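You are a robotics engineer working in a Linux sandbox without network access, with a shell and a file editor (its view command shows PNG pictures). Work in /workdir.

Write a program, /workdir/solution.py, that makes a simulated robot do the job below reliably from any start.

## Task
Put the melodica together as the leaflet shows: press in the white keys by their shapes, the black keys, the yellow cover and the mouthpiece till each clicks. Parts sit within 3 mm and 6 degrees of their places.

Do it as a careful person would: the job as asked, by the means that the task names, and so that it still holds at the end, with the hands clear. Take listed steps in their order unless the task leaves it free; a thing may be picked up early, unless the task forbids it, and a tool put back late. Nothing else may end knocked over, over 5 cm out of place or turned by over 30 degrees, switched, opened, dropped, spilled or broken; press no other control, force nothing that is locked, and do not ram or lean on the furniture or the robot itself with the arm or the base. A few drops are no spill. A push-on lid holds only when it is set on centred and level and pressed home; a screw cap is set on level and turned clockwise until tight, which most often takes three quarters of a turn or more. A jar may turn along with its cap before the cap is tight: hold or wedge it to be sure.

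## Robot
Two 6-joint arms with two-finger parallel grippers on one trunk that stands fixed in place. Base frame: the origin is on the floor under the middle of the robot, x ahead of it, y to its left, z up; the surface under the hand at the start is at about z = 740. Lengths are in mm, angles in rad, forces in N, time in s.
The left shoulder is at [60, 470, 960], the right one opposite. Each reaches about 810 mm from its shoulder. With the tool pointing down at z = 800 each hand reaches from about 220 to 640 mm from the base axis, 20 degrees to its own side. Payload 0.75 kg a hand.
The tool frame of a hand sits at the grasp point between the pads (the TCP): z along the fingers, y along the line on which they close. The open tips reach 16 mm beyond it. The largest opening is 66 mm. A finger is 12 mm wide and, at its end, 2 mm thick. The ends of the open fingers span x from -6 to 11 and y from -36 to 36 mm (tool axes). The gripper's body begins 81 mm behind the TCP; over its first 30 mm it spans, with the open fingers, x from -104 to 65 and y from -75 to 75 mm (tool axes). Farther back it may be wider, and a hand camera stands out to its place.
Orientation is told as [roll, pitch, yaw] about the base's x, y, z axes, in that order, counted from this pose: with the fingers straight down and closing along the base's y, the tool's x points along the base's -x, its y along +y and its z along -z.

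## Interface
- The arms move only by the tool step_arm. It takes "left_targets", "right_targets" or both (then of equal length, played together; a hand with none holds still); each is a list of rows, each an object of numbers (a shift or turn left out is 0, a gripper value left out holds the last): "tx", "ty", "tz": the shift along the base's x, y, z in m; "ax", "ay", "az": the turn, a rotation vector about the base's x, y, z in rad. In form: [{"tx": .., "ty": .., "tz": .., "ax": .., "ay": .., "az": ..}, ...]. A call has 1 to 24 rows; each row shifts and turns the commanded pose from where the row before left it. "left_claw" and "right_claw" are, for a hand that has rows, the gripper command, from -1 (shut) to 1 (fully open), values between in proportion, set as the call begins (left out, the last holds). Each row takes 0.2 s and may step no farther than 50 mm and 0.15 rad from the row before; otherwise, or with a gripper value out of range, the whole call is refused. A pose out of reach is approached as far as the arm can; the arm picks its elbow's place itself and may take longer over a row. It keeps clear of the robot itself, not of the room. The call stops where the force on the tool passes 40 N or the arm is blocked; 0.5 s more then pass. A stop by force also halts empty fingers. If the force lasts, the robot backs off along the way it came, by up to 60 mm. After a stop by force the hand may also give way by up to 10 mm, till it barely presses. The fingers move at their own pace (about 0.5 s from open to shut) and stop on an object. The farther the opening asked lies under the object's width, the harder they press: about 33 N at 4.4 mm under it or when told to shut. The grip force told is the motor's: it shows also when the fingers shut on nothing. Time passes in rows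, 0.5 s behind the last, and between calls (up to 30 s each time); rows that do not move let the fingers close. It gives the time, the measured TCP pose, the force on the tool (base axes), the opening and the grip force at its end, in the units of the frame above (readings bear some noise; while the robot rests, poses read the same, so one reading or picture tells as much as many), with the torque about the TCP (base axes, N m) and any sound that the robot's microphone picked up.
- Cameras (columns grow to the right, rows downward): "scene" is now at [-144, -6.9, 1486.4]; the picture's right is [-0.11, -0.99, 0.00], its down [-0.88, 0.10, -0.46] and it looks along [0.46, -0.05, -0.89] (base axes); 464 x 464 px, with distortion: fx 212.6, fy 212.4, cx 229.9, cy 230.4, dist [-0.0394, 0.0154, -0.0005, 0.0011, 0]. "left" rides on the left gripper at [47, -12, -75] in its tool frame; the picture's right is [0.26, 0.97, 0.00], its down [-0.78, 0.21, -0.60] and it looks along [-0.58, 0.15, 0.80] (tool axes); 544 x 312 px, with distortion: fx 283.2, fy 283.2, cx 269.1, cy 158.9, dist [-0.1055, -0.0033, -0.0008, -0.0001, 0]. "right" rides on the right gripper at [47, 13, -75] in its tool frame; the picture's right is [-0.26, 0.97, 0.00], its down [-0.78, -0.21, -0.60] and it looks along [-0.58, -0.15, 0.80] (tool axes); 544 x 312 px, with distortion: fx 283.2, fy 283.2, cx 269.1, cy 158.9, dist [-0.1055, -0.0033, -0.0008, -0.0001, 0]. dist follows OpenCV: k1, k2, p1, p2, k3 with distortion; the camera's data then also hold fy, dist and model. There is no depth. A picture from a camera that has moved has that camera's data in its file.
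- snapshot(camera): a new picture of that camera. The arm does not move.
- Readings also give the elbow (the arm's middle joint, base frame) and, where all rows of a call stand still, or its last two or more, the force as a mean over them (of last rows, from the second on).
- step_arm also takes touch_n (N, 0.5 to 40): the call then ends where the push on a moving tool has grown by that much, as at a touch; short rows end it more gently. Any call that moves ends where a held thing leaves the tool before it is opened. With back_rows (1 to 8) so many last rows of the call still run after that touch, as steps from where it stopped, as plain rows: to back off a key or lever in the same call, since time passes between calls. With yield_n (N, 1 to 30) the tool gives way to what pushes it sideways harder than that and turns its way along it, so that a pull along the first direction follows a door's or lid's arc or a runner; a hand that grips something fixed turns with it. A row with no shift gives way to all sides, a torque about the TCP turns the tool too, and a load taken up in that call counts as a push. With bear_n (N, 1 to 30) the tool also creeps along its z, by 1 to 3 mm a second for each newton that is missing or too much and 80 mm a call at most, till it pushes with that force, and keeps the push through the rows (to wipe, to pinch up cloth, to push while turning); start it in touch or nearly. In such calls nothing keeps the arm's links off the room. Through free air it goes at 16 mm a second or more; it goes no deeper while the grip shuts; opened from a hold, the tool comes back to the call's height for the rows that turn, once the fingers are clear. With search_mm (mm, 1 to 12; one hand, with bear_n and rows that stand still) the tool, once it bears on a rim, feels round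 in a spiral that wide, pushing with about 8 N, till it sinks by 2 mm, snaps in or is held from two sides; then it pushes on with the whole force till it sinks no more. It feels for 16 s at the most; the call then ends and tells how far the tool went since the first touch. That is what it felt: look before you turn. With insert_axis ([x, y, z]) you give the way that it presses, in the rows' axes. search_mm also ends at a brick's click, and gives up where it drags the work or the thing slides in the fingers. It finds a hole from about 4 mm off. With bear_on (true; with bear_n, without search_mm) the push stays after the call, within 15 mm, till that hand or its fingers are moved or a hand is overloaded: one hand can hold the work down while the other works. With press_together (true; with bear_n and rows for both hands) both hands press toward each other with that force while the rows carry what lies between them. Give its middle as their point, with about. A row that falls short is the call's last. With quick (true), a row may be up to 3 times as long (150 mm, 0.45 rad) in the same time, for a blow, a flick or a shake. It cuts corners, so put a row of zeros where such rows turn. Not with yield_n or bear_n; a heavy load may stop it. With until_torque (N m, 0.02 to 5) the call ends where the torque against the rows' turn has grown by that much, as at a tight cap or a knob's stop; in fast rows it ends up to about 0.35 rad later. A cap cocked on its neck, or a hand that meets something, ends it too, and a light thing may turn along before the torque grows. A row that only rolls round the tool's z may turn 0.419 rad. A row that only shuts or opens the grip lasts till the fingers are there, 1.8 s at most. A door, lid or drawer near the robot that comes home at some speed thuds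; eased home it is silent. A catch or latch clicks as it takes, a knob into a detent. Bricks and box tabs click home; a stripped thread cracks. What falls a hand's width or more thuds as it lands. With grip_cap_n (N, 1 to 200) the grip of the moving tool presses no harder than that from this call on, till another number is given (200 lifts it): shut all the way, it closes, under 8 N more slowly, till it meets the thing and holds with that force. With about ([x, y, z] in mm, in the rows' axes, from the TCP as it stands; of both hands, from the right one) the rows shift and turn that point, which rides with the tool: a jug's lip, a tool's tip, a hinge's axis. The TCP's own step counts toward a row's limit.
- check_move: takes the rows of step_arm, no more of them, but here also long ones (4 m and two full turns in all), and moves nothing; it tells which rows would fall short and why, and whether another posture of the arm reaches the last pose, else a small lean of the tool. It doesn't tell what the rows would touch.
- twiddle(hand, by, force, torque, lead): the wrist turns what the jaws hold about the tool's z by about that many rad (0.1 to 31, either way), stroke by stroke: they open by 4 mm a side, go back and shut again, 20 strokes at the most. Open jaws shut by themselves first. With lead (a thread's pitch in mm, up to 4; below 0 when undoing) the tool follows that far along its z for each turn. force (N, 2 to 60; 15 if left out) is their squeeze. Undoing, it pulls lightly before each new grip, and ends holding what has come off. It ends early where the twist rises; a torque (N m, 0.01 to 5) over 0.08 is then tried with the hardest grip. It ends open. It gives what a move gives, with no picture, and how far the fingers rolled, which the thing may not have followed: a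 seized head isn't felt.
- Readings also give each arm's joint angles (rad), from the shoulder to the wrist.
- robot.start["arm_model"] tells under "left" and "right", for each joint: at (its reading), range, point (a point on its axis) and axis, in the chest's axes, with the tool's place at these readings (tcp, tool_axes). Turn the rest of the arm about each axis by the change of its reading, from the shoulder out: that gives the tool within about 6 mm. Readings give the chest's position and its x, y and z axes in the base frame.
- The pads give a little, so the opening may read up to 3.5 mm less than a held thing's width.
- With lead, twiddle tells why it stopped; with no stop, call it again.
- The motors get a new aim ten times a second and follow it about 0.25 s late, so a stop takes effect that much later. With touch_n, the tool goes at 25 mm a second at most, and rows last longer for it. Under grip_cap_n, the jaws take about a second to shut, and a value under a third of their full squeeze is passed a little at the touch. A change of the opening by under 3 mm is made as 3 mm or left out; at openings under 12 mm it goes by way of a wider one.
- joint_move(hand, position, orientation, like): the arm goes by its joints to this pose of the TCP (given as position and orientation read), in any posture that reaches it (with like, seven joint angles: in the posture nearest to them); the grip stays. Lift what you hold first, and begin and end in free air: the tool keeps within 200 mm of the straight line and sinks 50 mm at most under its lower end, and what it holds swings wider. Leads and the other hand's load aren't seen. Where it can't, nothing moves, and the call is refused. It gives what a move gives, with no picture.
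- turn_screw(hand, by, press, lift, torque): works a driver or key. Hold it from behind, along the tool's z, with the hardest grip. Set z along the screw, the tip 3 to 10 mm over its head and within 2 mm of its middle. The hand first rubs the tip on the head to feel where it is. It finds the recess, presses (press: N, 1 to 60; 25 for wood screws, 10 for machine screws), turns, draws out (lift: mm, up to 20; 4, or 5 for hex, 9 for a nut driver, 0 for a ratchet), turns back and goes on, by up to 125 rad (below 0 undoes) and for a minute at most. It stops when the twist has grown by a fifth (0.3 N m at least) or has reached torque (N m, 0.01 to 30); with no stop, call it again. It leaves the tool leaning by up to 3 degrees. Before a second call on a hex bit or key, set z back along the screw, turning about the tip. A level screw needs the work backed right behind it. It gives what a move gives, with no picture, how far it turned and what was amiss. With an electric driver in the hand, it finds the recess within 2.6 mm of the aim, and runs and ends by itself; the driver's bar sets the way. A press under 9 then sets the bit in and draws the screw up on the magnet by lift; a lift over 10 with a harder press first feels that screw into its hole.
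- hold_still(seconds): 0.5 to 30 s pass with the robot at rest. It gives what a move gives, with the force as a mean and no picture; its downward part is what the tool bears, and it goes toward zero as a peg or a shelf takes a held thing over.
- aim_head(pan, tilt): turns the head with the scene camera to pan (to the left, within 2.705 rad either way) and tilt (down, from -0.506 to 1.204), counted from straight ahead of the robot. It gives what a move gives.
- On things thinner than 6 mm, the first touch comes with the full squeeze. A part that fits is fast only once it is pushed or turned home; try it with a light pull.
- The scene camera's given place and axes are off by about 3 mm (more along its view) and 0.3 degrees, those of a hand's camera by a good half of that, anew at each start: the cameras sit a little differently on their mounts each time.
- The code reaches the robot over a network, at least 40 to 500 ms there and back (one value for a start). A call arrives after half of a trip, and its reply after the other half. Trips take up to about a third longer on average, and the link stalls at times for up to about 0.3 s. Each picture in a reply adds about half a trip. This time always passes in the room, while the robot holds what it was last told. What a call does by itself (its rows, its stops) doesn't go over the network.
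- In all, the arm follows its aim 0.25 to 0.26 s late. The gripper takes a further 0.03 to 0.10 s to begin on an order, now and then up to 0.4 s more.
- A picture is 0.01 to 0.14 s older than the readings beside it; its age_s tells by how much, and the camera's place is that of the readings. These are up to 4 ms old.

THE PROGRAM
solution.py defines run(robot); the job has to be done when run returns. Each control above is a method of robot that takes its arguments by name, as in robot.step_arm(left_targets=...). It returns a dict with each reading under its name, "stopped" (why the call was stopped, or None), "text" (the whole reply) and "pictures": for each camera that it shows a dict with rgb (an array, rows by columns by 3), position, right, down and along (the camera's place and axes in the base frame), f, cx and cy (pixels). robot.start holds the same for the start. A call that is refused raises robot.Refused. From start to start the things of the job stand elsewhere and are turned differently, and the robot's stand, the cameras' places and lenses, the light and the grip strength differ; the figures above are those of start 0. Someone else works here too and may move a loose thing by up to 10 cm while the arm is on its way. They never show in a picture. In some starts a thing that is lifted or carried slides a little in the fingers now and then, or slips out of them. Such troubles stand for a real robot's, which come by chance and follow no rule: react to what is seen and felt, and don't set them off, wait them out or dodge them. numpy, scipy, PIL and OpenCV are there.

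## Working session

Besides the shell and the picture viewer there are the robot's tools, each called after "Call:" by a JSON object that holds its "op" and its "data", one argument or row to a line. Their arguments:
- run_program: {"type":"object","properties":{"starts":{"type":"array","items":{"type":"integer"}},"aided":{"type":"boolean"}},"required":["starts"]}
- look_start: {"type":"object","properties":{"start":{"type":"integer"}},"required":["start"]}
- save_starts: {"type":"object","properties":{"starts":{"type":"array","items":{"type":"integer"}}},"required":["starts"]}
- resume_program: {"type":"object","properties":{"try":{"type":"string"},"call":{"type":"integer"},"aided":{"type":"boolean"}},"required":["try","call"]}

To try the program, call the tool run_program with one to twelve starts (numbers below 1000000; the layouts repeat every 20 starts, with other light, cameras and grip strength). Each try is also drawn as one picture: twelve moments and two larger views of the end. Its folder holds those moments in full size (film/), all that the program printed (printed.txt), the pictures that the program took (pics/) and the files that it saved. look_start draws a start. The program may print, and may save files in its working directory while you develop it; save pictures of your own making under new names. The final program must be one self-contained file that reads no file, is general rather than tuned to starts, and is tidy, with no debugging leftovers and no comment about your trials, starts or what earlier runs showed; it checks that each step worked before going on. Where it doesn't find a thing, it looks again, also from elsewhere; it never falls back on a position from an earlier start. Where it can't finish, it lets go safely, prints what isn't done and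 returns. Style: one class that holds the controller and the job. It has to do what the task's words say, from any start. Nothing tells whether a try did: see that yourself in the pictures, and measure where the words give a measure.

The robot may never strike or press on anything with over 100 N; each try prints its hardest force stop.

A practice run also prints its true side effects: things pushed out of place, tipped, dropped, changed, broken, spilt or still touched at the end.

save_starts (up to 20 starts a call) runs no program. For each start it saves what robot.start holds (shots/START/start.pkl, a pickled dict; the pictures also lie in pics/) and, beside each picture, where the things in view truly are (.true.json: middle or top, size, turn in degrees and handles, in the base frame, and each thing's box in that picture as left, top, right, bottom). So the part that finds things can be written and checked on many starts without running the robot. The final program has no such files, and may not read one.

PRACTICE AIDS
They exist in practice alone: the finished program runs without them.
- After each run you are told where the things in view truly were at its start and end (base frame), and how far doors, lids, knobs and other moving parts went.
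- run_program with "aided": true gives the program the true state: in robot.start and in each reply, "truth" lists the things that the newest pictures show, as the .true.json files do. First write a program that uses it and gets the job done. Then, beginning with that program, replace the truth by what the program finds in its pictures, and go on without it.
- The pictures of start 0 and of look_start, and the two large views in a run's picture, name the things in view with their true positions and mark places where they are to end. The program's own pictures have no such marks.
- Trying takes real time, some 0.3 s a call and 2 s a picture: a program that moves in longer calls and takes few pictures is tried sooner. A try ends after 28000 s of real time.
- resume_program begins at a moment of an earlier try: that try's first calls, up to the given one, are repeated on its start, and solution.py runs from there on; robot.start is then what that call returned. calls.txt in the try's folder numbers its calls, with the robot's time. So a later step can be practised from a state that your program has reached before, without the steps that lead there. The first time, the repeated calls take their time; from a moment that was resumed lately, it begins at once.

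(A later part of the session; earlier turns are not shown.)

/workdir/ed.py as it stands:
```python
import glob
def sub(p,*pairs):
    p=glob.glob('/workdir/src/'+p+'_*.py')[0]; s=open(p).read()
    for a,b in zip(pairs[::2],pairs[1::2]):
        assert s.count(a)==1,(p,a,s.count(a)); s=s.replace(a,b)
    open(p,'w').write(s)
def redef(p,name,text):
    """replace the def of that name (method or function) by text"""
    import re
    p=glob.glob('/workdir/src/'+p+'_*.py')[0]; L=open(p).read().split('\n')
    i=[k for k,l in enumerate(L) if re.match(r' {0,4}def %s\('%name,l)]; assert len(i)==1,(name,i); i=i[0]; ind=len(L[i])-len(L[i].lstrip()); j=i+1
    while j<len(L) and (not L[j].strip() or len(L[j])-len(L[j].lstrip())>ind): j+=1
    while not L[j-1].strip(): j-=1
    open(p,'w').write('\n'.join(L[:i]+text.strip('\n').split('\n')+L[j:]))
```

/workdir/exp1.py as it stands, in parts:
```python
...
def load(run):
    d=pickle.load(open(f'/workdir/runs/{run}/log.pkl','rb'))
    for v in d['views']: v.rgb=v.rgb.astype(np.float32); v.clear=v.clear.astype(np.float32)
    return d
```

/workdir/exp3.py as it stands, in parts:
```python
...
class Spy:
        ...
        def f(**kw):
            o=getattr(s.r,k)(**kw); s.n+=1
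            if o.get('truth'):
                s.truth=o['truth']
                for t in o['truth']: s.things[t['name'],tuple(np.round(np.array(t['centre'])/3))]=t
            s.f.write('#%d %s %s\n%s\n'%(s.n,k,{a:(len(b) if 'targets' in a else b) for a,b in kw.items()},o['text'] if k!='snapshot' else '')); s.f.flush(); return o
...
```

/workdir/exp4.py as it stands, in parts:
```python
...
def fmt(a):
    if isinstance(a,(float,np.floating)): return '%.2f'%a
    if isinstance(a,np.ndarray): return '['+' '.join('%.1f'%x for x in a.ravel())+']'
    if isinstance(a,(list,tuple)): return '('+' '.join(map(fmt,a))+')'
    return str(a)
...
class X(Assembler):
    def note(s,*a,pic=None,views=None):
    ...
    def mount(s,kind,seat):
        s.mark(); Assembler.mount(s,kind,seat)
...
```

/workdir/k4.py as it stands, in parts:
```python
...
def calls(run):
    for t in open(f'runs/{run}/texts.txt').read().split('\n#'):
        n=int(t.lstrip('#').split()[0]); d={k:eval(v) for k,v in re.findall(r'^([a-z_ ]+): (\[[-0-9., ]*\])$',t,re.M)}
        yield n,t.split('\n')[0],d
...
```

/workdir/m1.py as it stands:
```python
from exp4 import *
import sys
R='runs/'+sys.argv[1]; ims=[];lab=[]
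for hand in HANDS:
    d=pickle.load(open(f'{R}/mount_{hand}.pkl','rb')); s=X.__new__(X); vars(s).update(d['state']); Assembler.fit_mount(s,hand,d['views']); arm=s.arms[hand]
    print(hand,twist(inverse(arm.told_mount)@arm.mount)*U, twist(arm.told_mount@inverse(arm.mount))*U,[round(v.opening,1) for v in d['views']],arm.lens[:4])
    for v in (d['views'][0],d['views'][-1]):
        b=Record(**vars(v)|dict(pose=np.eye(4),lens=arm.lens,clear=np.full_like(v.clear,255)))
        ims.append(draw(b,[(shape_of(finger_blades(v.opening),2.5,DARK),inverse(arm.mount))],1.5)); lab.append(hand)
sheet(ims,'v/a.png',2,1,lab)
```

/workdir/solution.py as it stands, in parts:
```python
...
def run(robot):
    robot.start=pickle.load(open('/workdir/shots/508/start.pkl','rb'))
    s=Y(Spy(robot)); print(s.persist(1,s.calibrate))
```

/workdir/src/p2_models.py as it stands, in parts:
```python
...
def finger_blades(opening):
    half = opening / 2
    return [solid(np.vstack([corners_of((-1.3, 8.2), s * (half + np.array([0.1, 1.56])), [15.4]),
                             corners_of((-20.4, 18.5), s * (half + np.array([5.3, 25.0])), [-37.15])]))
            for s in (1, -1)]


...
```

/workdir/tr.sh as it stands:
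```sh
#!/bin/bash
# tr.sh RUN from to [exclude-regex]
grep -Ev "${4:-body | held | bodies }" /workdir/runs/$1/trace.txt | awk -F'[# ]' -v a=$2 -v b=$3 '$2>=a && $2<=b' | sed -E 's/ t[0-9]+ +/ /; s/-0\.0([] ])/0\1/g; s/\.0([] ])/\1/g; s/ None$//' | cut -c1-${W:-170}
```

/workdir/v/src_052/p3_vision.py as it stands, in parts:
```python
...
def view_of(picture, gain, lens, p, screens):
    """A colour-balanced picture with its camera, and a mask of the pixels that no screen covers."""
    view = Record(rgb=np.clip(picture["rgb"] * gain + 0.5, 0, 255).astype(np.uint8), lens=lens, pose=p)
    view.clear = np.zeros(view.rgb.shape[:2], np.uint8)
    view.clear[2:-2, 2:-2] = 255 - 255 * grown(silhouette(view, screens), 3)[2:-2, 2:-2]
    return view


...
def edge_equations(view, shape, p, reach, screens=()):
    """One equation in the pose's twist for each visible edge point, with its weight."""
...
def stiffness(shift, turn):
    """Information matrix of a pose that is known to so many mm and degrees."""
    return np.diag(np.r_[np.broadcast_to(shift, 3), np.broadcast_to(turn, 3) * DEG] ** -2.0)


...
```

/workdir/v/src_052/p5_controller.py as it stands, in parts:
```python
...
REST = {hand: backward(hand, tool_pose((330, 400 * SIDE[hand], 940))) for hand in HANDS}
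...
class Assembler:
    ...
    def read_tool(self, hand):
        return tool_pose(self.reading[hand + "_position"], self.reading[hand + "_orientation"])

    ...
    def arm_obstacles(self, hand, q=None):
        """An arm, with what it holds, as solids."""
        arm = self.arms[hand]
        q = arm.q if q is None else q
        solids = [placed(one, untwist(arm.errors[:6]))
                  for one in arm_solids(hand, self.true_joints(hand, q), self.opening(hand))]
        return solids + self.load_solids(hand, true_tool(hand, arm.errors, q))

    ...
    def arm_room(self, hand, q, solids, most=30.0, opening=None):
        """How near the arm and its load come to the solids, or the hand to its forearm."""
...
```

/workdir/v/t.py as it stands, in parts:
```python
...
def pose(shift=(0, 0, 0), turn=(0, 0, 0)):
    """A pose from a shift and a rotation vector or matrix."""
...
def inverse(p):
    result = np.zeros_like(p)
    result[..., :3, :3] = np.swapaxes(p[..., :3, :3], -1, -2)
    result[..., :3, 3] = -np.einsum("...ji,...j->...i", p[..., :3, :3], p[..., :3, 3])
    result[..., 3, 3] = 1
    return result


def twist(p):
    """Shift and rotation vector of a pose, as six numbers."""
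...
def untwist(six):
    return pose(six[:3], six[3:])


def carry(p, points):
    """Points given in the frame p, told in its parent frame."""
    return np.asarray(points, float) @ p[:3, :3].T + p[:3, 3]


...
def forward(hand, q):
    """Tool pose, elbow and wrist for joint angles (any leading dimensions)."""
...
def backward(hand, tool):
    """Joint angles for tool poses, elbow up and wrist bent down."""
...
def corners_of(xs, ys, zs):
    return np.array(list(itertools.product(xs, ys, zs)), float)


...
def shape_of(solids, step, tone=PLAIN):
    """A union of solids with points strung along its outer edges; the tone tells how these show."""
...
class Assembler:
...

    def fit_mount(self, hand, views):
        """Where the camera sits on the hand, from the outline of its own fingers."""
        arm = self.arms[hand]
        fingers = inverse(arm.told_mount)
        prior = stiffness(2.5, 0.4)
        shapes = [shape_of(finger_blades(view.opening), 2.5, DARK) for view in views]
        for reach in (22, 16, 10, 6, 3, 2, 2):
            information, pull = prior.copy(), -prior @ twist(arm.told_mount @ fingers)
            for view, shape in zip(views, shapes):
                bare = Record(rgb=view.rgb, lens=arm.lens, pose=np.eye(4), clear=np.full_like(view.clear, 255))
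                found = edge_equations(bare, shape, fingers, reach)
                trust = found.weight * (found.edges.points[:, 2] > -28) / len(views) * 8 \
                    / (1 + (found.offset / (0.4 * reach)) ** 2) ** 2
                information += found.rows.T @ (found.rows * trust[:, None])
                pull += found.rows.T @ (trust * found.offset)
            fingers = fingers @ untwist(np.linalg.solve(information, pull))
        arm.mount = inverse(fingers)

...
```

View /workdir/v/a.png

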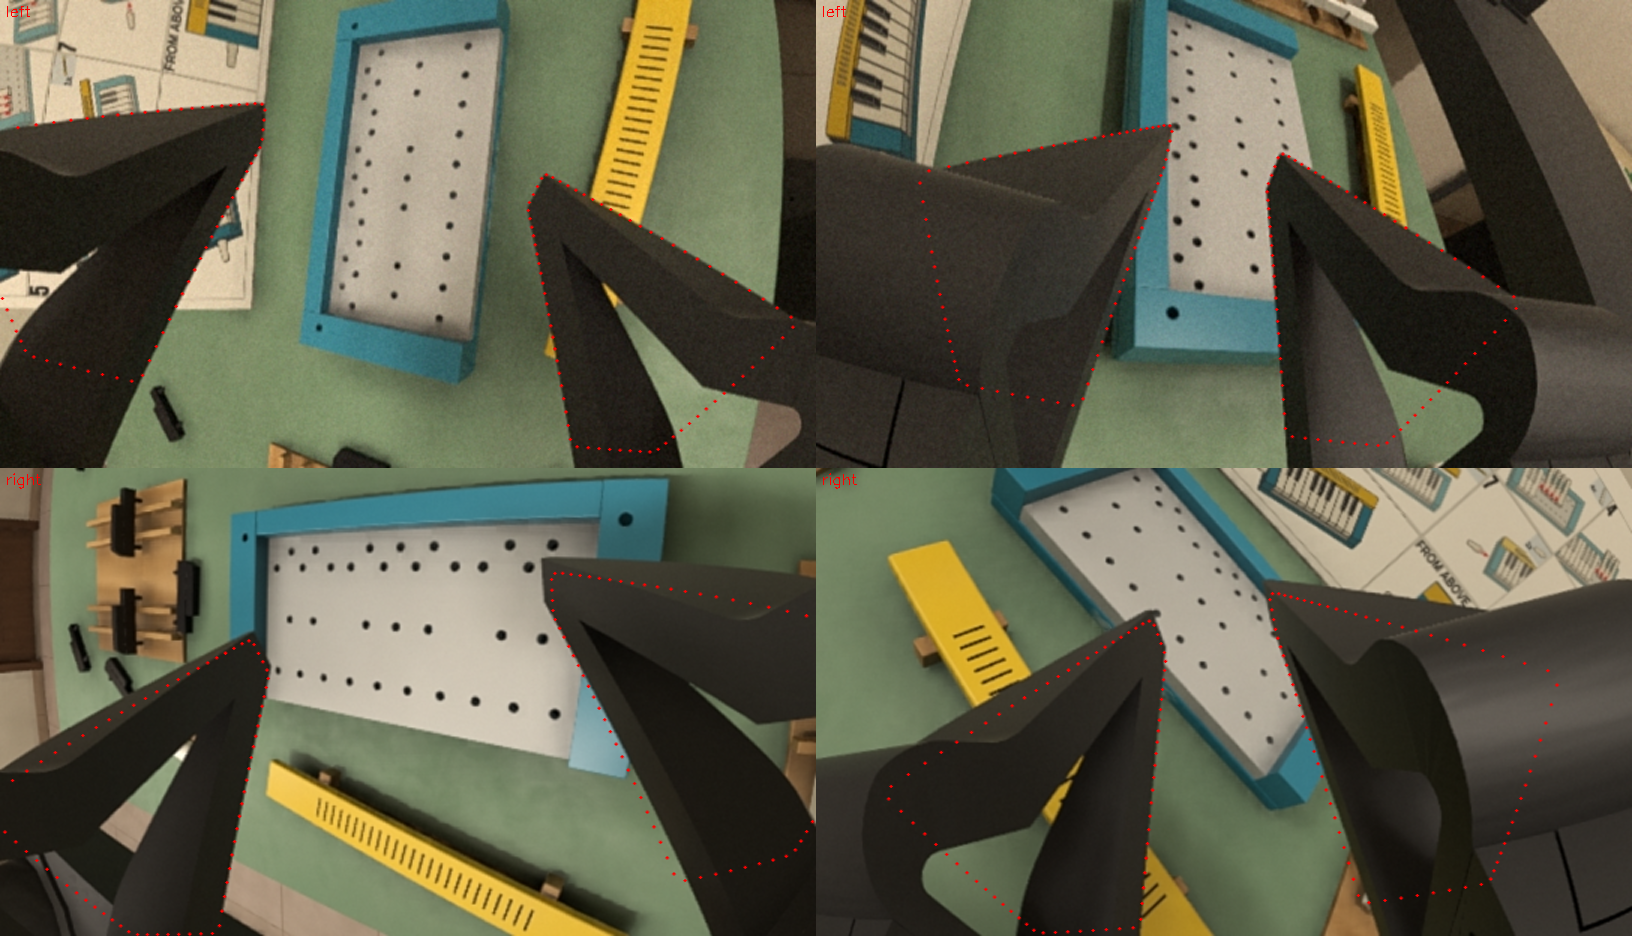

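```bash
cd /workdir && sed -n '/^def edge_offsets/,/^def fit_part/p' src/p3_vision.py | head -120; grep -n "^def " src/p3_vision.py
```

```text
def edge_offsets(view, edges, reach):
    """How far along its normal each edge lies in the picture, and how plain it is there."""
    steps = np.arange(-np.ceil(reach) - 1, np.ceil(reach) + 1.1, 0.5)
    line = edges.pixels[:, None] + steps[:, None] * edges.normal[:, None]
    beside = np.array([-1.2, 0, 1.2])[:, None, None, None] * edges.tangent[:, None]
    profile = sample(view.rgb, line + beside).mean(0)
    yellow = profile[edges.tone == YELLOW]
    yellow = np.clip((yellow[..., :2].min(-1) - 1.3 * yellow[..., 2]) / (yellow[..., 1] + 0.25), 0, 0.45)
    profile[edges.tone == YELLOW] = np.maximum.accumulate(yellow[:, ::-1, None], 1)[:, ::-1]
    change = profile[:, 2:] - profile[:, :-2]
    brighter, tone = change.sum(-1) > 0, edges.tone[:, None]
    strength = 1e-6 + norm(change, axis=-1) * np.where(
        tone == DARK, brighter * np.clip(0.3 / (profile[:, :-2].max(-1) + 0.02), 0.4, 1.6),
        ~((tone == LIGHT) & brighter & edges.lit[:, None]))
    strength = strength * (sample(view.clear, line[:, 1:-1]) > 0.5)
    before, middle, after = strength[:, :-2], strength[:, 1:-1], strength[:, 2:]
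    peak = (middle >= before) & (middle > after) & (before > 0) & (after > 0) & (middle > 0.025)
    merit = peak * np.sqrt(middle) * np.exp(-0.7 * (steps[2:-2] / reach) ** 2)
    best = np.arange(len(merit)), merit.argmax(1)
    bend = np.minimum(before[best] - 2 * middle[best] + after[best], -1e-6)
    offset = steps[2:-2][best[1]] + np.clip(0.25 * (before[best] - after[best]) / bend, -0.3, 0.3)
    return offset, middle[best] * peak[best]


def edge_equations(view, shape, p, reach, screens=()):
    """One equation in the pose's twist for each visible edge point, with its weight."""
    edges = visible_edges(view, shape, p, screens)
    offset, strength = edge_offsets(view, edges, reach)
    weight = np.clip(strength / 0.12, 0, 1)
    weight *= np.where((edges.tone <= LIGHT) & edges.sharp & (edges.width < 2.5), np.where(edges.lit, 0.5, 0.05), 1)
    weight *= np.where((edges.tone == LIGHT) & ~edges.lit & (reach > 3), 0.3, 1)
    return Record(rows=np.c_[edges.slope, np.cross(edges.points, edges.slope)], offset=offset,
                  weight=weight, edges=edges)


def stiffness(shift, turn):
    """Information matrix of a pose that is known to so many mm and degrees."""
    return np.diag(np.r_[np.broadcast_to(shift, 3), np.broadcast_to(turn, 3) * DEG] ** -2.0)


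def seen_from(information, frame):
    """A pose's information matrix, given in the axes of a frame on the thing, in the thing's own axes."""
    back = inverse(frame)
    change = block_diag(back[:3, :3], back[:3, :3])
    change[:3, 3:] = np.cross(back[:3, 3], back[:3, :3].T).T
    return change.T @ information @ change


def fit_edges(views, shape, start, prior, reaches=(8, 5, 3, 2, 2), screens=(), mean=None):
    """Refine a shape's pose so that its edges lie on those in the views.

    The prior, an information matrix in the shape's axes, pulls toward mean
    (the start if left out). The result's share tells how much of the visible
    outline was found where the pose has it. Each of several views may be off
    by a pixel or so against the others.
    """
    p, mean = start, start if mean is None else mean
    information, count, share = prior, 0, 0.0
    for reach in reaches:
        found = [edge_equations(view, shape, p, reach, screens) for view in views]
        rows, offset, weight = (np.concatenate([getattr(one, name) for one in found])
                                for name in ("rows", "offset", "weight"))
        count = len(offset)
        if count < 8:
            return Record(pose=p, share=0.0, count=count, information=prior)
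        rows = np.hstack([rows, block_diag(*[one.edges.normal for one in found])])
        known = block_diag(prior, np.eye(2 * len(views)) * (6 if len(views) > 1 else 1e6))
        drift = np.r_[twist(inverse(mean) @ p), np.zeros(2 * len(views))]
        step = np.zeros(len(drift))
        for scale in np.maximum(reach * np.array([0.6, 0.4, 0.25, 0.2]), 0.4):
            trust = weight / (1 + ((offset - rows @ step) / scale) ** 2) ** 2 / max(scale, 0.6) ** 2
            information = known + rows.T @ (rows * trust[:, None])
            step = np.linalg.solve(information, rows.T @ (trust * offset) - known @ drift)
        p = p @ untwist(step[:6])
        share = np.mean((weight > 0) * np.exp(-0.5 * ((offset - rows @ step) / 0.9) ** 2))
    return Record(pose=p, share=share, count=count, information=information[:6, :6])


def end_evidence(views, kind, p, screens):
    """How well a part's ends, shoulders and pegs show where the pose has them."""
    total = 0.0
    for view in views:
        found = edge_equations(view, shaded(kind, True), p, 3, screens)
        slope = np.abs(found.edges.slope[:, LENGTHWISE[kind]])
        hit = np.sqrt(found.weight) * np.exp(-0.5 * found.offset ** 2 / (0.6 ** 2 + (0.4 * slope) ** 2))
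        total += np.minimum(slope / 0.8, 1) @ (hit - 0.15)
    return total


def fit_part(views, kind, expected, prior, screens=(), other_starts=()):
5:def camera_pose(picture):
10:def lens_of(picture):
16:def project(lens, points):
28:def pixels_of(view, points):
32:def rays_of(lens, pixels):
39:def on_level(view, pixels, z):
46:def sample(image, pixels):
55:def view_of(picture, gain, lens, p, screens):
63:def silhouette(view, solids, p=None):
82:def without(view, solids):
87:def grown(mask, radius):
91:def disc(radius):
95:def pixel_slopes(lens, relative, points):
105:def visible_edges(view, shape, p, screens=()):
131:def edge_offsets(view, edges, reach):
155:def edge_equations(view, shape, p, reach, screens=()):
166:def stiffness(shift, turn):
171:def seen_from(information, frame):
179:def fit_edges(views, shape, start, prior, reaches=(8, 5, 3, 2, 2), screens=(), mean=None):
209:def end_evidence(views, kind, p, screens):
220:def fit_part(views, kind, expected, prior, screens=(), other_starts=()):
247:def dark_spots(view):
273:def fit_points(lens, relative, points, pixels):
285:def match_holes(view, spots, body, slack):
```

```bash
cd /workdir && sed -n 55,62p src/p3_vision.py; cat > e_.py <<'E'
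from ed import *
redef('p5','fit_mount','''
    def fit_mount(self, hand, views):
        """Where the camera sits on the hand, from the outline of its own fingers."""
        arm = self.arms[hand]
        views = [Record(rgb=view.rgb, lens=arm.lens, pose=np.eye(4), clear=np.full_like(view.clear, 255),
                        fingers=shape_of(finger_blades(view.opening), 2.5, DARK)) for view in views]
        fits = [fit_fingers(views, inverse(arm.told_mount), shift) for shift in corners_of((0, -4, 4), (0, -4, 4), [0])]
        self.note("mount", hand, [fit.share for fit in fits], twist(arm.told_mount @ max(fits, key=lambda fit: fit.share).pose) * U)
        arm.mount = inverse(max(fits, key=lambda fit: fit.share).pose)
''')
sub('p3','''def dark_spots(view):''','''def fit_fingers(views, told, shift):
    """The tool's pose in its own camera's axes, from the fingers' outline, starting by a shift off the told pose."""
    p, prior = told @ pose(shift), stiffness(2.5, 0.4)
    for reach in (22, 16, 10, 6, 3, 2, 2):
        information, pull, trusts = prior.copy(), -prior @ twist(inverse(told) @ p), []
        for view in views:
            found = edge_equations(view, view.fingers, p, reach)
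            trusts.append(found.weight * (found.edges.points[:, 2] > -28) / (1 + (found.offset / (0.4 * reach)) ** 2) ** 2)
            rows = found.rows * trusts[-1][:, None] * 8 / len(views)
            information += rows.T @ found.rows
            pull += rows.T @ found.offset
        p = p @ untwist(np.linalg.solve(information, pull))
    return Record(pose=p, share=np.concatenate(trusts).mean())


def dark_spots(view):''')
E
PYTHONPATH=. python e_.py && cat > m2.py <<'E'
from exp4 import *
import sys,multiprocessing as mp
def one(run):
    st=sorted(glob.glob(run+'/st/*.pkl'),key=lambda p:(len(p),p))
    out=[]
    if not st: return out
    S=pickle.load(open(st[0],'rb'))
    N=int([l for l in open(run+'/trace.txt') if ' holes ' in l][0].split()[0][1:])
    snaps=[int(l.split()[0]) for l in open(run+'/calls.txt') if 'snapshot' in l]
    pics=sorted([f for f in glob.glob(run+'/pics/*.png') if not os.path.basename(f).startswith('000_')],key=lambda f:int(os.path.basename(f).split('_')[0]))
    rng=np.random.default_rng(1)
    for hand in HANDS:
        arm=S['arms'][hand]; F=[f for n,f in zip(snaps,pics) if n<=N and hand in f][-11:]
        V=[view_of(dict(rgb=cv2.imread(f)[...,::-1].copy()),np.ones(3),arm.lens,np.eye(4),[]) for f in F]
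        for v in V: v.opening=66.
        V[-1].opening=25.1; V+=2*V[-1:]
        V=[Record(rgb=v.rgb,lens=arm.lens,pose=np.eye(4),clear=np.full_like(v.clear,255),fingers=shape_of(finger_blades(v.opening),2.5,DARK)) for v in V]
        res=[]
        for k in range(6):
            told=inverse(arm.told_mount) if k==0 else inverse(arm.mount@untwist(rng.normal(size=6)*np.r_[[2.8]*3,[.25*DEG]*3]))
            t=time.process_time(); fits=[fit_fingers(V,told,s) for s in corners_of((0,-4,4),(0,-4,4),[0])]; t=time.process_time()-t
            err=[norm(carry(arm.mount@f.pose,TIP)-TIP) for f in fits]; b=np.argmax([f.share for f in fits])
            res.append('%.1f/%.1f(%d)'%(err[0],err[b],sum(e<1.2 for e in err)))
            if k==0: res.append('sh%.2f bad%.2f off%.1f'%(fits[b].share,max([f.share for f,e in zip(fits,err) if e>1.5],default=0),norm(carry(arm.mount@told,TIP)-TIP)))
        out.append('%s %s %s t%.1f'%(run[-3:],hand[0],' '.join(res),t))
    return out
with mp.Pool(8) as P:
    for o in P.map(one,sorted(glob.glob('runs/052_*'))+['runs/047_start308','runs/040_start108','runs/047_start301']):
        for l in o: print(l)
E
python m2.py; python m1.py 054_start508
```

```text
def view_of(picture, gain, lens, p, screens):
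    """A colour-balanced picture with its camera, and a mask of the pixels that no screen covers."""
    view = Record(rgb=np.clip(picture["rgb"] * gain + 0.5, 0, 255).astype(np.uint8), lens=lens, pose=p)
    view.clear = np.zeros(view.rgb.shape[:2], np.uint8)
    view.clear[2:-2, 2:-2] = 255 - 255 * grown(silhouette(view, screens), 3)[2:-2, 2:-2]
    return view


500 l 0.5/0.5(8) sh0.46 bad0.00 off1.2 0.5/0.5(6) 0.5/0.5(6) 0.5/0.5(6) 0.5/0.5(6) 7.9/0.5(2) t1.4
500 r 1.3/1.3(1) sh0.44 bad0.30 off1.8 15.8/1.3(0) 2.9/1.3(0) 1.3/1.3(0) 1.3/1.3(0) 1.2/1.2(0) t1.4
501 l 1.0/1.0(7) sh0.43 bad0.22 off3.2 0.9/0.9(6) 1.0/1.0(6) 1.0/1.0(6) 0.9/0.9(7) 8.1/1.0(1) t1.5
501 r 0.9/0.9(7) sh0.47 bad0.24 off3.1 14.4/0.9(2) 0.9/0.9(4) 0.9/0.9(6) 0.9/0.9(6) 0.9/0.9(4) t1.4
505 l 1.4/1.4(0) sh0.48 bad0.13 off3.8 1.4/1.4(0) 1.4/1.4(0) 1.4/1.4(0) 1.4/1.4(0) 11.1/1.4(0) t1.4
505 r 0.7/0.7(8) sh0.45 bad0.21 off1.8 13.4/0.7(2) 4.9/0.7(3) 0.7/0.7(6) 0.7/0.7(6) 0.7/0.7(4) t1.4
506 l 1.2/1.2(6) sh0.49 bad0.24 off1.9 1.2/1.2(5) 1.2/1.2(6) 1.2/1.2(4) 1.2/1.2(7) 8.0/1.2(1) t1.4
506 r 0.9/0.9(7) sh0.45 bad0.24 off1.7 13.4/0.9(2) 2.1/0.9(3) 0.9/0.9(6) 0.9/0.9(6) 0.9/0.9(4) t1.4
507 l 0.9/0.9(8) sh0.43 bad0.22 off2.3 0.9/0.9(6) 0.9/0.9(6) 0.9/0.9(6) 0.9/0.9(7) 7.7/0.9(1) t1.5
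507 r 0.4/0.4(5) sh0.46 bad0.21 off3.7 13.2/0.4(2) 4.9/0.4(4) 0.4/0.4(6) 0.4/0.4(6) 0.4/0.4(4) t1.4
511 l 0.7/0.7(6) sh0.49 bad0.17 off1.0 0.7/0.7(5) 0.7/0.7(6) 0.7/0.7(6) 0.7/0.7(6) 7.9/0.7(1) t1.4
511 r 1.1/1.1(7) sh0.44 bad0.26 off3.8 16.4/1.1(2) 4.3/1.1(3) 1.1/1.1(5) 1.1/1.1(6) 1.1/1.1(4) t1.4
512 l 0.5/0.6(6) sh0.43 bad0.15 off1.1 0.5/0.5(5) 0.5/0.5(6) 0.5/0.5(5) 0.5/0.5(6) 18.6/0.5(1) t1.4
512 r 0.9/0.9(8) sh0.47 bad0.16 off1.8 15.1/0.9(2) 5.1/0.9(4) 0.9/0.9(5) 0.9/0.9(6) 0.9/0.9(4) t1.4
513 l 0.9/0.9(7) sh0.45 bad0.22 off2.5 0.9/0.9(6) 0.9/0.9(6) 0.9/0.9(7) 0.8/0.8(8) 19.5/0.9(2) t1.4
513 r 1.1/1.1(7) sh0.45 bad0.17 off1.8 15.6/1.1(2) 4.6/1.1(4) 1.1/1.1(5) 1.1/1.1(5) 1.1/1.1(4) t1.4
514 l 0.9/0.9(8) sh0.48 bad0.32 off0.9 0.9/0.9(6) 0.9/0.9(7) 0.9/0.9(5) 0.9/0.9(6) 8.0/0.9(1) t1.4
514 r 0.8/0.8(6) sh0.45 bad0.10 off4.3 15.7/0.8(2) 0.8/0.8(4) 0.8/0.8(5) 0.8/0.8(6) 0.8/0.8(4) t1.3
517 l 0.6/0.6(6) sh0.50 bad0.26 off3.1 0.6/0.6(5) 0.6/0.6(6) 0.6/0.6(6) 0.6/0.6(7) 7.9/0.6(1) t1.3
517 r 1.1/1.2(7) sh0.42 bad0.27 off2.3 16.6/1.2(2) 6.2/1.1(3) 1.2/1.1(5) 1.2/1.1(6) 1.1/1.1(4) t1.3
518 l 0.8/0.8(6) sh0.46 bad0.15 off3.6 0.8/0.8(6) 0.8/0.8(6) 0.8/0.8(6) 0.8/0.8(7) 8.8/0.8(2) t1.4
518 r 1.1/1.1(5) sh0.49 bad0.19 off5.6 14.1/1.1(2) 5.5/1.1(4) 1.1/1.1(5) 1.1/1.1(6) 1.1/1.1(4) t1.2
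308 l 1.4/1.4(2) sh0.46 bad0.16 off1.4 1.4/1.4(0) 1.4/1.4(0) 1.4/1.4(0) 1.4/1.4(0) 8.0/1.4(0) t1.4
308 r 0.8/0.8(7) sh0.48 bad0.25 off2.8 14.2/0.8(2) 5.9/0.8(4) 0.8/0.8(6) 0.8/0.8(6) 0.8/0.8(4) t1.3
108 l 1.3/1.3(0) sh0.46 bad0.25 off3.9 1.3/1.3(0) 1.3/1.3(0) 1.3/1.3(0) 1.3/1.3(0) 8.4/1.3(0) t1.4
108 r 0.6/0.6(6) sh0.46 bad0.20 off2.0 13.5/0.6(2) 5.9/0.6(3) 0.6/0.6(6) 0.6/0.6(6) 0.6/0.6(4) t1.3
301 l 1.5/1.5(0) sh0.44 bad0.44 off2.0 1.5/1.5(0) 1.5/1.5(0) 1.5/1.5(1) 1.5/1.5(1) 15.6/1.5(0) t1.4
301 r 1.3/1.3(0) sh0.47 bad0.27 off2.9 10.1/1.3(0) 1.2/1.3(1) 1.3/1.3(0) 1.3/1.3(0) 1.2/1.2(0) t1.3Traceback (most recent call last):
  File "/workdir/m1.py", line 5, in <module>
    d=pickle.load(open(f'{R}/mount_{hand}.pkl','rb')); s=X.__new__(X); vars(s).update(d['state']); Assembler.fit_mount(s,hand,d['views']); arm=s.arms[hand]
                                                                                                   ~~~~~~~~~~~~~~~~~~~^^^^^^^^^^^^^^^^^^^
  File "<all>", line 1664, in fit_mount
    self.note("mount", hand, [fit.share for fit in fits], twist(arm.told_mount @ max(fits, key=lambda fit: fit.share).pose) * U)
    ~~~~~~~~~^^^^^^^^^^^^^^^^^^^^^^^^^^^^^^^^^^^^^^^^^^^^^^^^^^^^^^^^^^^^^^^^^^^^^^^^^^^^^^^^^^^^^^^^^^^^^^^^^^^^^^^^^^^^^^^^^^^
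  File "/workdir/exp4.py", line 12, in note
    n=s.robot.n
      ^^^^^^^
AttributeError: 'X' object has no attribute 'robot'
```

```bash
cd /workdir && cat > e_.py <<'E'
from ed import *
sub('p5','''        fits = [fit_fingers(views, inverse(arm.told_mount), shift) for shift in corners_of((0, -4, 4), (0, -4, 4), [0])]''',
'''        steps = (0, -3, 3, -6, 6)
        fits = [fit_fingers(views, inverse(arm.told_mount), shift) for shift in corners_of(steps, steps, [0])]''')
E
PYTHONPATH=. python e_.py; sed -i 's/Assembler.fit_mount(s,hand/s.note=lambda *a:print(*map(fmt,a)); Assembler.fit_mount(s,hand/' m1.py; python m1.py 054_start508 | cut -c1-200; grep -H UPSET runs/052_*/trace.txt runs/049_start41*/trace.txt| cut -c10-130; W=130 ./tr.sh 052_start513 222 232; W=130 ./tr.sh 052_start517 826 837
```

```text
mount left (0.45 0.45 0.45 0.45 0.21 0.45 0.45 0.16 0.16 0.17 0.45 0.45 0.45 0.31 0.23 0.13 0.13 0.13 0.12 0.10 0.18 0.11 0.14 0.13 0.16) [0.3 -0.6 -0.2 0.0 -0.4 0.2]
left [ 0.17  0.81  0.45  0.34  0.2  -0.08] [ 0.34 -0.56 -0.16  0.02 -0.36  0.18] [66.0, 66.0, 66.0, 66.0, 66.0, 66.0, 66.0, 66.0, 66.0, 66.0, 25.0, 25.0, 25.0] [283.67 283.67 269.08 158.24]
mount right (0.12 0.11 0.16 0.12 0.13 0.17 0.13 0.13 0.06 0.07 0.46 0.46 0.46 0.18 0.46 0.16 0.05 0.06 0.06 0.08 0.46 0.46 0.46 0.19 0.46) [5.7 1.5 -1.7 -0.1 0.0 0.1]
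right [ 0.14  3.65  4.88 -0.05 -0.07 -0.13] [ 5.7   1.5  -1.7  -0.15  0.01  0.06] [66.0, 66.0, 66.0, 66.0, 66.0, 66.0, 66.0, 66.0, 66.0, 66.0, 25.3, 25.3, 25.3] [283.25 283.25 267.85 158.31]
start505/trace.txt:#256 t367 UPSET stopped in row 6 (right hand): the held thing left the tool; the commanded pose is now
start505/trace.txt:#324 t469 UPSET stopped in row 6 (right hand): the held thing left the tool; the commanded pose is now
start506/trace.txt:#1116 t1678 UPSET stopped in row 5 (left hand): the arm was blocked (hand on something outside); the c
start506/trace.txt:#1126 t1692 UPSET stopped in row 4 (left hand): the force on the tool passed its limit at 40 N (the re
start506/trace.txt:#1130 t1698 UPSET stopped in row 4 (left hand): the force on the tool passed its limit at 40 N (the re
start506/trace.txt:#1131 t1700 UPSET stopped in row 4 (left hand): the force on the tool passed its limit at 40 N (the re
start507/trace.txt:#1194 t1618 UPSET stopped in row 5 (left hand): the arm was blocked; the commanded pose is now the mea
start507/trace.txt:#1195 t1620 UPSET stopped in row 4 (right hand): the force on the tool passed its limit at 40 N (the r
start507/trace.txt:#1219 t1660 UPSET stopped in row 5 (right hand): the arm was blocked (hand on something outside); the 
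start512/trace.txt:#971 t1307 UPSET stopped in row 5 (left hand): the force on the tool passed its limit at 40 N (the rea
start512/trace.txt:#972 t1308 UPSET stopped in row 4 (left hand): the force on the tool passed its limit at 40 N (the rea
start513/trace.txt:#231 t358 UPSET stopped in row 4 (right hand): the force on the tool passed its limit at 40 N (the rea
start513/trace.txt:#1164 t1530 UPSET stopped in row 4 (right hand): the arm was blocked (hand on something outside); the 
start513/trace.txt:#1165 t1532 UPSET stopped in row 4 (right hand): the arm was blocked (hand on something outside); the 
start517/trace.txt:#148 t244 UPSET None
start517/trace.txt:#1143 t1527 UPSET stopped in row 4 (left hand): the force on the tool passed its limit at 40 N (the re
start517/trace.txt:#1144 t1529 UPSET stopped in row 3 (right hand): the force on the tool passed its limit at 44 N (the r
start518/trace.txt:#1191 t1635 UPSET stopped in row 5 (left hand): the arm was blocked (hand on something outside); the c
start410/trace.txt:#915 t1214 UPSET stopped in row 3 (left hand): the held thing left the tool; the commanded pose is now
start410/trace.txt:#1069 t1422 UPSET stopped in row 7 (left hand): the arm was blocked; the commanded pose is now the mea
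start410/trace.txt:#1072 t1425 UPSET stopped in row 7 (left hand): the arm was blocked; the commanded pose is now the mea
start410/trace.txt:#1073 t1426 UPSET stopped in row 4 (right hand): the force on the tool passed its limit at 40 N (the r
start416/trace.txt:#1278 t2066 UPSET stopped in row 7 (left hand): the arm was blocked (hand on something outside); the c
start416/trace.txt:#1279 t2067 UPSET stopped in row 4 (left hand): the arm was blocked (hand on something outside); the c
start419/trace.txt:#957 t1644 UPSET stopped in row 4 (left hand): the force on the tool passed its limit at 40 N (the rea
start419/trace.txt:#958 t1645 UPSET stopped in row 3 (left hand): the force on the tool passed its limit at 40 N (the rea
start419/trace.txt:#982 t1687 UPSET stopped in row 4 (right hand): the arm was blocked (hand on something outside); the c
#224 take left 0.80 139 5.96 [-0.5 0.6 0.4 -0.2 -1.8 -0.5]
#227 grip [1 -0.4 -0.2 0 0.4 -0.2] 9.40 9.40
#230 CHAIN left 3.05 ([0.2 14.1 5.5] [0 0.7 -0.7])
#231 UPSET stopped in row 4 (right hand): the force on the tool passed its limit at 40 N (the readings are from after the stop); t
#231 SETBACK the right hand was stopped on its way
#231 MARK 1 cpu 29.86
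#231 CHAIN left 3.05 ([0.2 14.1 5.5] [0 0.7 -0.7])
#828 inspect 0.79 106 0.67 0.55 [0.6 0.1 0.6 -0.1 0.2 0]
#828 MARK 15 cpu 83.28
#828 PICK black left [473.8 382.5 749.1] [1 0 0] 14.03 ([0.8 -12 10.3] [-1 0.3 0]) ([0 8.4 15.8] [0 0 -1])
#831 take left 0.86 78 20.26 [-0.8 -1.2 -0.3 0.3 0 -0.6]
#831 rack 1 0.89 195 [0.4 0.6 0]
#836 SETBACK the left hand was stopped
#836 MARK 15 cpu 83.62
```

```bash
cd /workdir && head -c 300 runs/052_start513/texts.txt; echo; python - <<'E'
import re
t=open('runs/052_start513/texts.txt').read()
i=t.index('force on the tool passed')
blocks=t[i-4200:i+1300]
print('\n'.join(l[:150] for l in blocks.split('\n') if re.search(r'^#|^-|^=|position|orientation|ft_force|width|stopped|joint|elbow',l) and 'chest' not in l))
E
sed -n '/    def travel/,/    def park/p' src/p5_controller.py | head -70
```

```text
#1 snapshot {'camera': 'scene'}

#2 step_arm {'left_targets': 8, 'quick': True}
time_s: 2.5
left_position: [329.0, 400.3, 943.4]
left_orientation: [-0.007, 0.002, -0.004]
left_ft_force: [9.8, -2.8, 2.2]
left_wrist_torque: [0.13, 0.29, 0.02]
left_width: 66.0
left_finger_force: 0.0
left_joint angles: 
left_elbow: [116.9, 275.0, 1189.1]
right_position: [264.1, 15.0, 851.6]
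right_orientation: [0.236, 0.946, -0.543]
right_ft_force: [-7.2, -9.2, 2.7]
right_width: 8.4
right_joint angles: [0.857, 0.717, 0.0, 1.503, 1.121, 1.136, 0.89]
right_elbow: [217.9, -287.1, 1147.0]
left joints allow a turn about the tool's z of: [3.665, -2.443]
#227 step_arm {'left_targets': 4, 'left_claw': -1.0}
left_position: [235.0, 29.0, 870.2]
left_orientation: [0.203, -0.091, -0.778]
left_ft_force: [0.7, -2.6, 4.7]
left_width: 8.4
left_joint angles: [1.285, 0.531, 0.0, 1.466, -0.237, 1.178, 0.609]
left_elbow: [116.9, 275.0, 1189.1]
right_position: [264.2, 15.2, 851.7]
right_orientation: [0.237, 0.946, -0.541]
right_ft_force: [-6.3, -8.1, 3.8]
right_width: 8.4
right_joint angles: [0.857, 0.717, 0.0, 1.503, 1.122, 1.136, 0.89]
right_elbow: [217.9, -287.1, 1147.0]
left joints allow a turn about the tool's z of: [3.665, -2.443]
#228 step_arm {'right_targets': 3, 'right_claw': -0.4121212121212121}
left_position: [235.0, 29.0, 870.2]
left_orientation: [0.203, -0.091, -0.778]
left_ft_force: [0.4, -1.5, 4.4]
left_width: 8.4
left_joint angles: [1.285, 0.531, 0.0, 1.466, -0.239, 1.178, 0.609]
left_elbow: [116.9, 275.0, 1189.1]
right_position: [264.6, 16.2, 851.5]
right_orientation: [0.241, 0.942, -0.543]
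right_ft_force: [-1.8, -2.8, 2.4]
right_width: 19.2
right_joint angles: [0.859, 0.717, 0.0, 1.503, 1.122, 1.131, 0.89]
right_elbow: [217.9, -287.1, 1147.0]
right joints allow a turn about the tool's z of: [2.094, -3.84]
#229 step_arm {'right_targets': 7}
left_position: [235.2, 29.0, 870.2]
left_orientation: [0.203, -0.091, -0.78]
left_ft_force: [1.3, -3.0, 3.9]
left_width: 8.4
left_joint angles: [1.285, 0.531, 0.0, 1.466, -0.239, 1.176, 0.609]
left_elbow: [116.9, 275.0, 1189.1]
right_position: [286.3, -11.0, 875.8]
right_orientation: [0.234, 0.946, -0.548]
right_ft_force: [10.6, 11.9, -7.1]
right_width: 19.2
right_joint angles: [0.785, 0.656, 0.0, 1.522, 1.075, 1.204, 0.904]
right_elbow: [222.9, -306.9, 1161.0]
right joints allow a turn about the tool's z of: [2.094, -3.84]
#230 snapshot {'camera': 'left'}
#231 step_arm {'right_targets': 6, 'quick': True}
left_position: [233.1, 26.4, 870.5]
left_orientation: [0.203, -0.1, -0.793]
left_ft_force: [-1.2, 5.8, -0.9]
left_width: 8.4
left_joint angles: [1.293, 0.531, 0.0, 1.464, -0.244, 1.169, 0.609]
left_elbow: [116.0, 274.9, 1188.9]
right_position: [302.8, -61.8, 885.7]
right_orientation: [0.229, 0.855, -0.471]
right_ft_force: [-9.5, -6.5, 2.1]
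right_width: 19.2
right_joint angles: [0.707, 0.578, 0.0, 1.578, 0.929, 1.274, 0.857]
right_elbow: [222.9, -331.0, 1178.9]
right joints allow a turn about the tool's z of: [2.094, -3.84]
stopped in row 4 (right hand): the force on the tool passed its limit at 40 N (the readings are from after the stop); the commanded pose is now the me
#232 step_arm {'right_targets': 5, 'quick': True}
left_position: [233.0, 26.4, 870.5]
left_orientation: [0.202, -0.098, -0.792]
left_ft_force: [0.0, 4.9, -1.3]
left_width: 8.4
left_joint angles: [1.293, 0.531, 0.0, 1.464, -0.244, 1.171, 0.607]
left_elbow: [116.0, 274.9, 1188.9]
right_position: [344.6, -197.2, 906.7]
right_orientation: [0.283, 0.471, -0.279]
right_ft_force: [10.7, 6.4, -2.5]
right_width: 19.2
right_joint angles: [0.504, 0.297, 0.0, 1.805, 0.567, 1.229, 0.606]
right_elbow: [186.8, -399.9, 1228.9]
right joints allow a turn about the tool's z of: [2.443, -3.665]
#233 step_arm {'left_targets': 10, 'quick': True}
left_position: [478.0, 37.9, 821.1]
left_orientation: [0.007, -0.735, 0.049]
left_ft_force: [-7.6, 11.4, 4.0]
left_width: 8.4
left_joint angles: [0.997, 0.836
    def travel(self, hand, tool):
        """Take a hand to a pose through free air; the other hand, if empty, makes way for it."""
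        goal, other = self.joints_for(hand, tool), OTHER[hand]
        if joint_room(goal) <= 0:
            raise Setback("the %s hand does not reach there" % hand)
        idle = not self.arms[other].held and effort_between(self.arms[other].q, REST[other]) > 20
        if idle and self.arm_room(hand, goal, self.arm_obstacles(other))[0] < 20:
            self.make_way(other, self.arm_obstacles(hand, goal))
        corners = self.route(hand, goal)
        if corners is None and idle:
            self.drive(other, self.route(other, REST[other]))
            corners = self.route(hand, goal)
        self.drive(hand, corners)

    def drive(self, hand, corners):
        if corners is None:
            raise Setback("there is no way for the %s hand" % hand)
        if not self.follow({hand: self.timed(hand, corners, 1.1 if self.arms[hand].held else 1.6)}, quick=True):
            raise Setback("the %s hand was stopped on its way" % hand)

    def make_way(self, hand, solids):
        """Draw a hand back toward its resting place till it is well clear of the solids."""
        stops = np.linspace(self.arms[hand].q, REST[hand], 6)[1:]
        solids = solids + self.arm_obstacles(OTHER[hand])
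        free = (self.arm_room(hand, stops, solids, 70) > 60) & (self.arm_room(hand, stops, self.fixtures + self.clutter()) > 22)
        self.drive(hand, self.route(hand, stops[free][0] if free.any() else REST[hand]))

    def park(self, hand):
```

```bash
cd /workdir && sed -n '/    def arm_room/,/    def travel/p' src/p5_controller.py; cat > c1.py <<'E'
from exp4 import *
s=X.__new__(X); vars(s).update(pickle.load(open('runs/052_start513/st/231.pkl','rb')))
s.reading={'left_width':8.4,'right_width':19.2}
def q6(a): return a
print(s.arms['left'].q,s.arms['right'].q,REST['right'])
def tool(p,o):
    s.reading.update(right_position=p,right_orientation=o); return s.read_tool('right')
q0=backward('right',tool([286.3,-11,875.8],[0.234,0.946,-0.548])); qa=backward('right',tool([264.6,16.2,851.5],[0.241,0.942,-0.543]))
s.reading.update(left_position=[235.2,29,870.2],left_orientation=[0.203,-0.091,-0.78]); s.arms['left'].q=backward('left',s.read_tool('left'))
sol=s.arm_obstacles('left'); print(len(sol))
for q in [qa]+[q0+f*(s.arms['right'].q-q0) for f in np.arange(0,2.01,.2)]:
    print(fmt(forward('right',q)[0][:3,3]),fmt(np.array([s.arm_room('right',q,[o],60)[0] for o in sol])), fmt(s.arm_room('right',q,s.fixtures,90)))
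E
python c1.py
```

```text
    def arm_room(self, hand, q, solids, most=30.0, opening=None):
        """How near the arm and its load come to the solids, or the hand to its forearm."""
        arm = self.arms[hand]
        q = self.true_joints(hand, np.reshape(q, (-1, 6)))
        tools, elbows, wrists = forward(hand, q)
        points = np.vstack(hand_points(hand, round(self.opening(hand) if opening is None else opening, -1), False))
        if arm.held:
            points = np.vstack([points, carry(arm.held.pose, SHAPES[arm.held.kind].points[::8])])
        forearms = np.tile(np.eye(4), (len(q), 1, 1))
        forearms[:, :3, 2], forearms[:, :3, 3] = unit(wrists - elbows), elbows
        axis = np.outer(np.linspace(0, FOREARM, 11), UP)
        wrist_bend = np.tile(np.eye(4), (len(q), 1, 1))
        wrist_bend[:, :3, :3] = rotations(1, q[:, 4]) @ rotations(2, q[:, 5])
        wrist_bend = pose((0, 0, FOREARM)) @ wrist_bend @ pose((0, 0, HAND_LENGTH))
        return np.minimum.reduce([
            room(untwist(arm.errors[:6]) @ tools, points, solids, most),
            room(forearms, axis, solids, most + FOREARM_RADIUS) - FOREARM_RADIUS,
            room(wrist_bend, points[norm(points[:, :2], axis=1) > 60], [FOREARM_SOLID], most) + 10])

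    def route(self, hand, goal, margin=22.0):
        """A short polyline of joint angles that leads to the goal clear of everything."""
        start = self.arms[hand].q
        groups = [self.fixtures + self.arm_obstacles(OTHER[hand]), self.clutter()]
        ends = [self.arm_room(hand, [start, goal], solids) for solids in groups]
        known = {}

        def clear(i, j):
            if (i, j) not in known:
                q = np.linspace(nodes[i], nodes[j], int(effort_between(nodes[i], nodes[j]) / 14) + 3)
                away = np.array([effort_between(q, start), effort_between(q, goal)]).T
                known[i, j] = all(
                    (self.arm_room(hand, q[part], solids) >= np.minimum((end - 2 + 0.1 * away[part]).min(1), margin)).all()
                    for part in (np.s_[2::5], np.s_[:]) for solids, end in zip(groups, ends))
            return known[i, j]

        nodes = np.array([start, goal])
        if clear(0, 1):
            return nodes
        tools = forward(hand, np.linspace(start, goal, 5))[0]
        for count in (0, 6, 12):
            shifts = self.dice.uniform((-120, -40, 0), (60, 200, 160), (count, 3)) * self.dice.random((count, 1)) \
                * [1, SIDE[hand], 1]
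            shifts = np.vstack([np.outer((30, 70), UP), shifts])
            between = np.vstack([backward(hand, shifted(tools, shift)) for shift in shifts]
                                + [backward(hand, tools @ pose((0, 0, -60))), *np.linspace([start, goal], REST[hand], 5)[1:]])
            between = between[joint_room(between) > 0.02]
            between = between[self.arm_room(hand, between, groups[0] + groups[1]) > margin]
            nodes, known = np.vstack([start, goal, between]), {(0, 1): False}
            lengths = effort_between(nodes[:, None], nodes[None]) + 40
            for _ in range(400):
                total, before = dijkstra(lengths, indices=0, return_predecessors=True)
                if np.isinf(total[1]):
                    break
                path = [1]
                while path[0]:
                    path.insert(0, before[path[0]])
                blocked = next((pair for pair in zip(path, path[1:]) if not clear(*pair)), None)
                if blocked is None:
                    return nodes[path]
                lengths[blocked] = 0
        return None

    def travel(self, hand, tool):
[-1.28  0.53  1.47  0.24  1.18 -0.61] [0.71 0.58 1.58 0.93 1.27 0.86] [ 0.25 -0.17  2.18  0.    1.14  0.25]
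15
[264.6 16.2 851.5] [60.0 9.9 9.8 23.2 23.2 26.3 21.1 59.5 27.6 12.1 50.4 37.3 5.3 60.0 7.4] [67.9]
[286.3 -11.0 875.8] [60.0 32.3 32.3 40.1 40.1 49.5 44.0 60.0 44.0 -5.1 41.2 49.1 29.8 60.0 41.8] [64.2]
[289.9 -20.9 877.9] [60.0 40.7 40.7 41.9 41.9 58.3 50.3 60.0 51.9 0.6 45.4 54.7 37.8 60.0 49.8] [64.3]
[293.3 -30.9 879.9] [60.0 48.6 48.6 49.6 49.6 56.1 55.5 60.0 58.3 0.8 54.6 60.0 45.8 60.0 57.8] [64.4]
[296.6 -41.0 881.9] [60.0 56.6 56.6 57.3 57.3 60.0 57.2 60.0 60.0 -0.6 60.0 60.0 53.8 60.0 60.0] [64.5]
[299.8 -51.4 883.8] [60.0 60.0 60.0 60.0 60.0 60.0 60.0 60.0 60.0 4.9 60.0 60.0 60.0 60.0 60.0] [64.6]
[302.8 -61.8 885.7] [60.0 60.0 60.0 60.0 60.0 60.0 60.0 60.0 60.0 10.5 60.0 60.0 60.0 60.0 60.0] [64.7]
[305.7 -72.4 887.6] [60.0 60.0 60.0 60.0 60.0 60.0 60.0 60.0 60.0 16.0 60.0 60.0 60.0 60.0 60.0] [64.7]
[308.4 -83.1 889.5] [60.0 60.0 60.0 60.0 60.0 60.0 60.0 60.0 60.0 21.6 60.0 60.0 60.0 60.0 60.0] [64.8]
[311.0 -93.9 891.3] [60.0 60.0 60.0 60.0 60.0 60.0 60.0 60.0 60.0 27.1 60.0 60.0 60.0 60.0 60.0] [64.8]
[313.4 -104.9 893.2] [60.0 60.0 60.0 60.0 60.0 60.0 60.0 60.0 60.0 32.5 60.0 60.0 60.0 60.0 60.0] [64.9]
[315.6 -115.9 895.0] [60.0 60.0 60.0 60.0 60.0 60.0 60.0 60.0 60.0 38.0 60.0 60.0 60.0 60.0 60.0] [64.9]
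```

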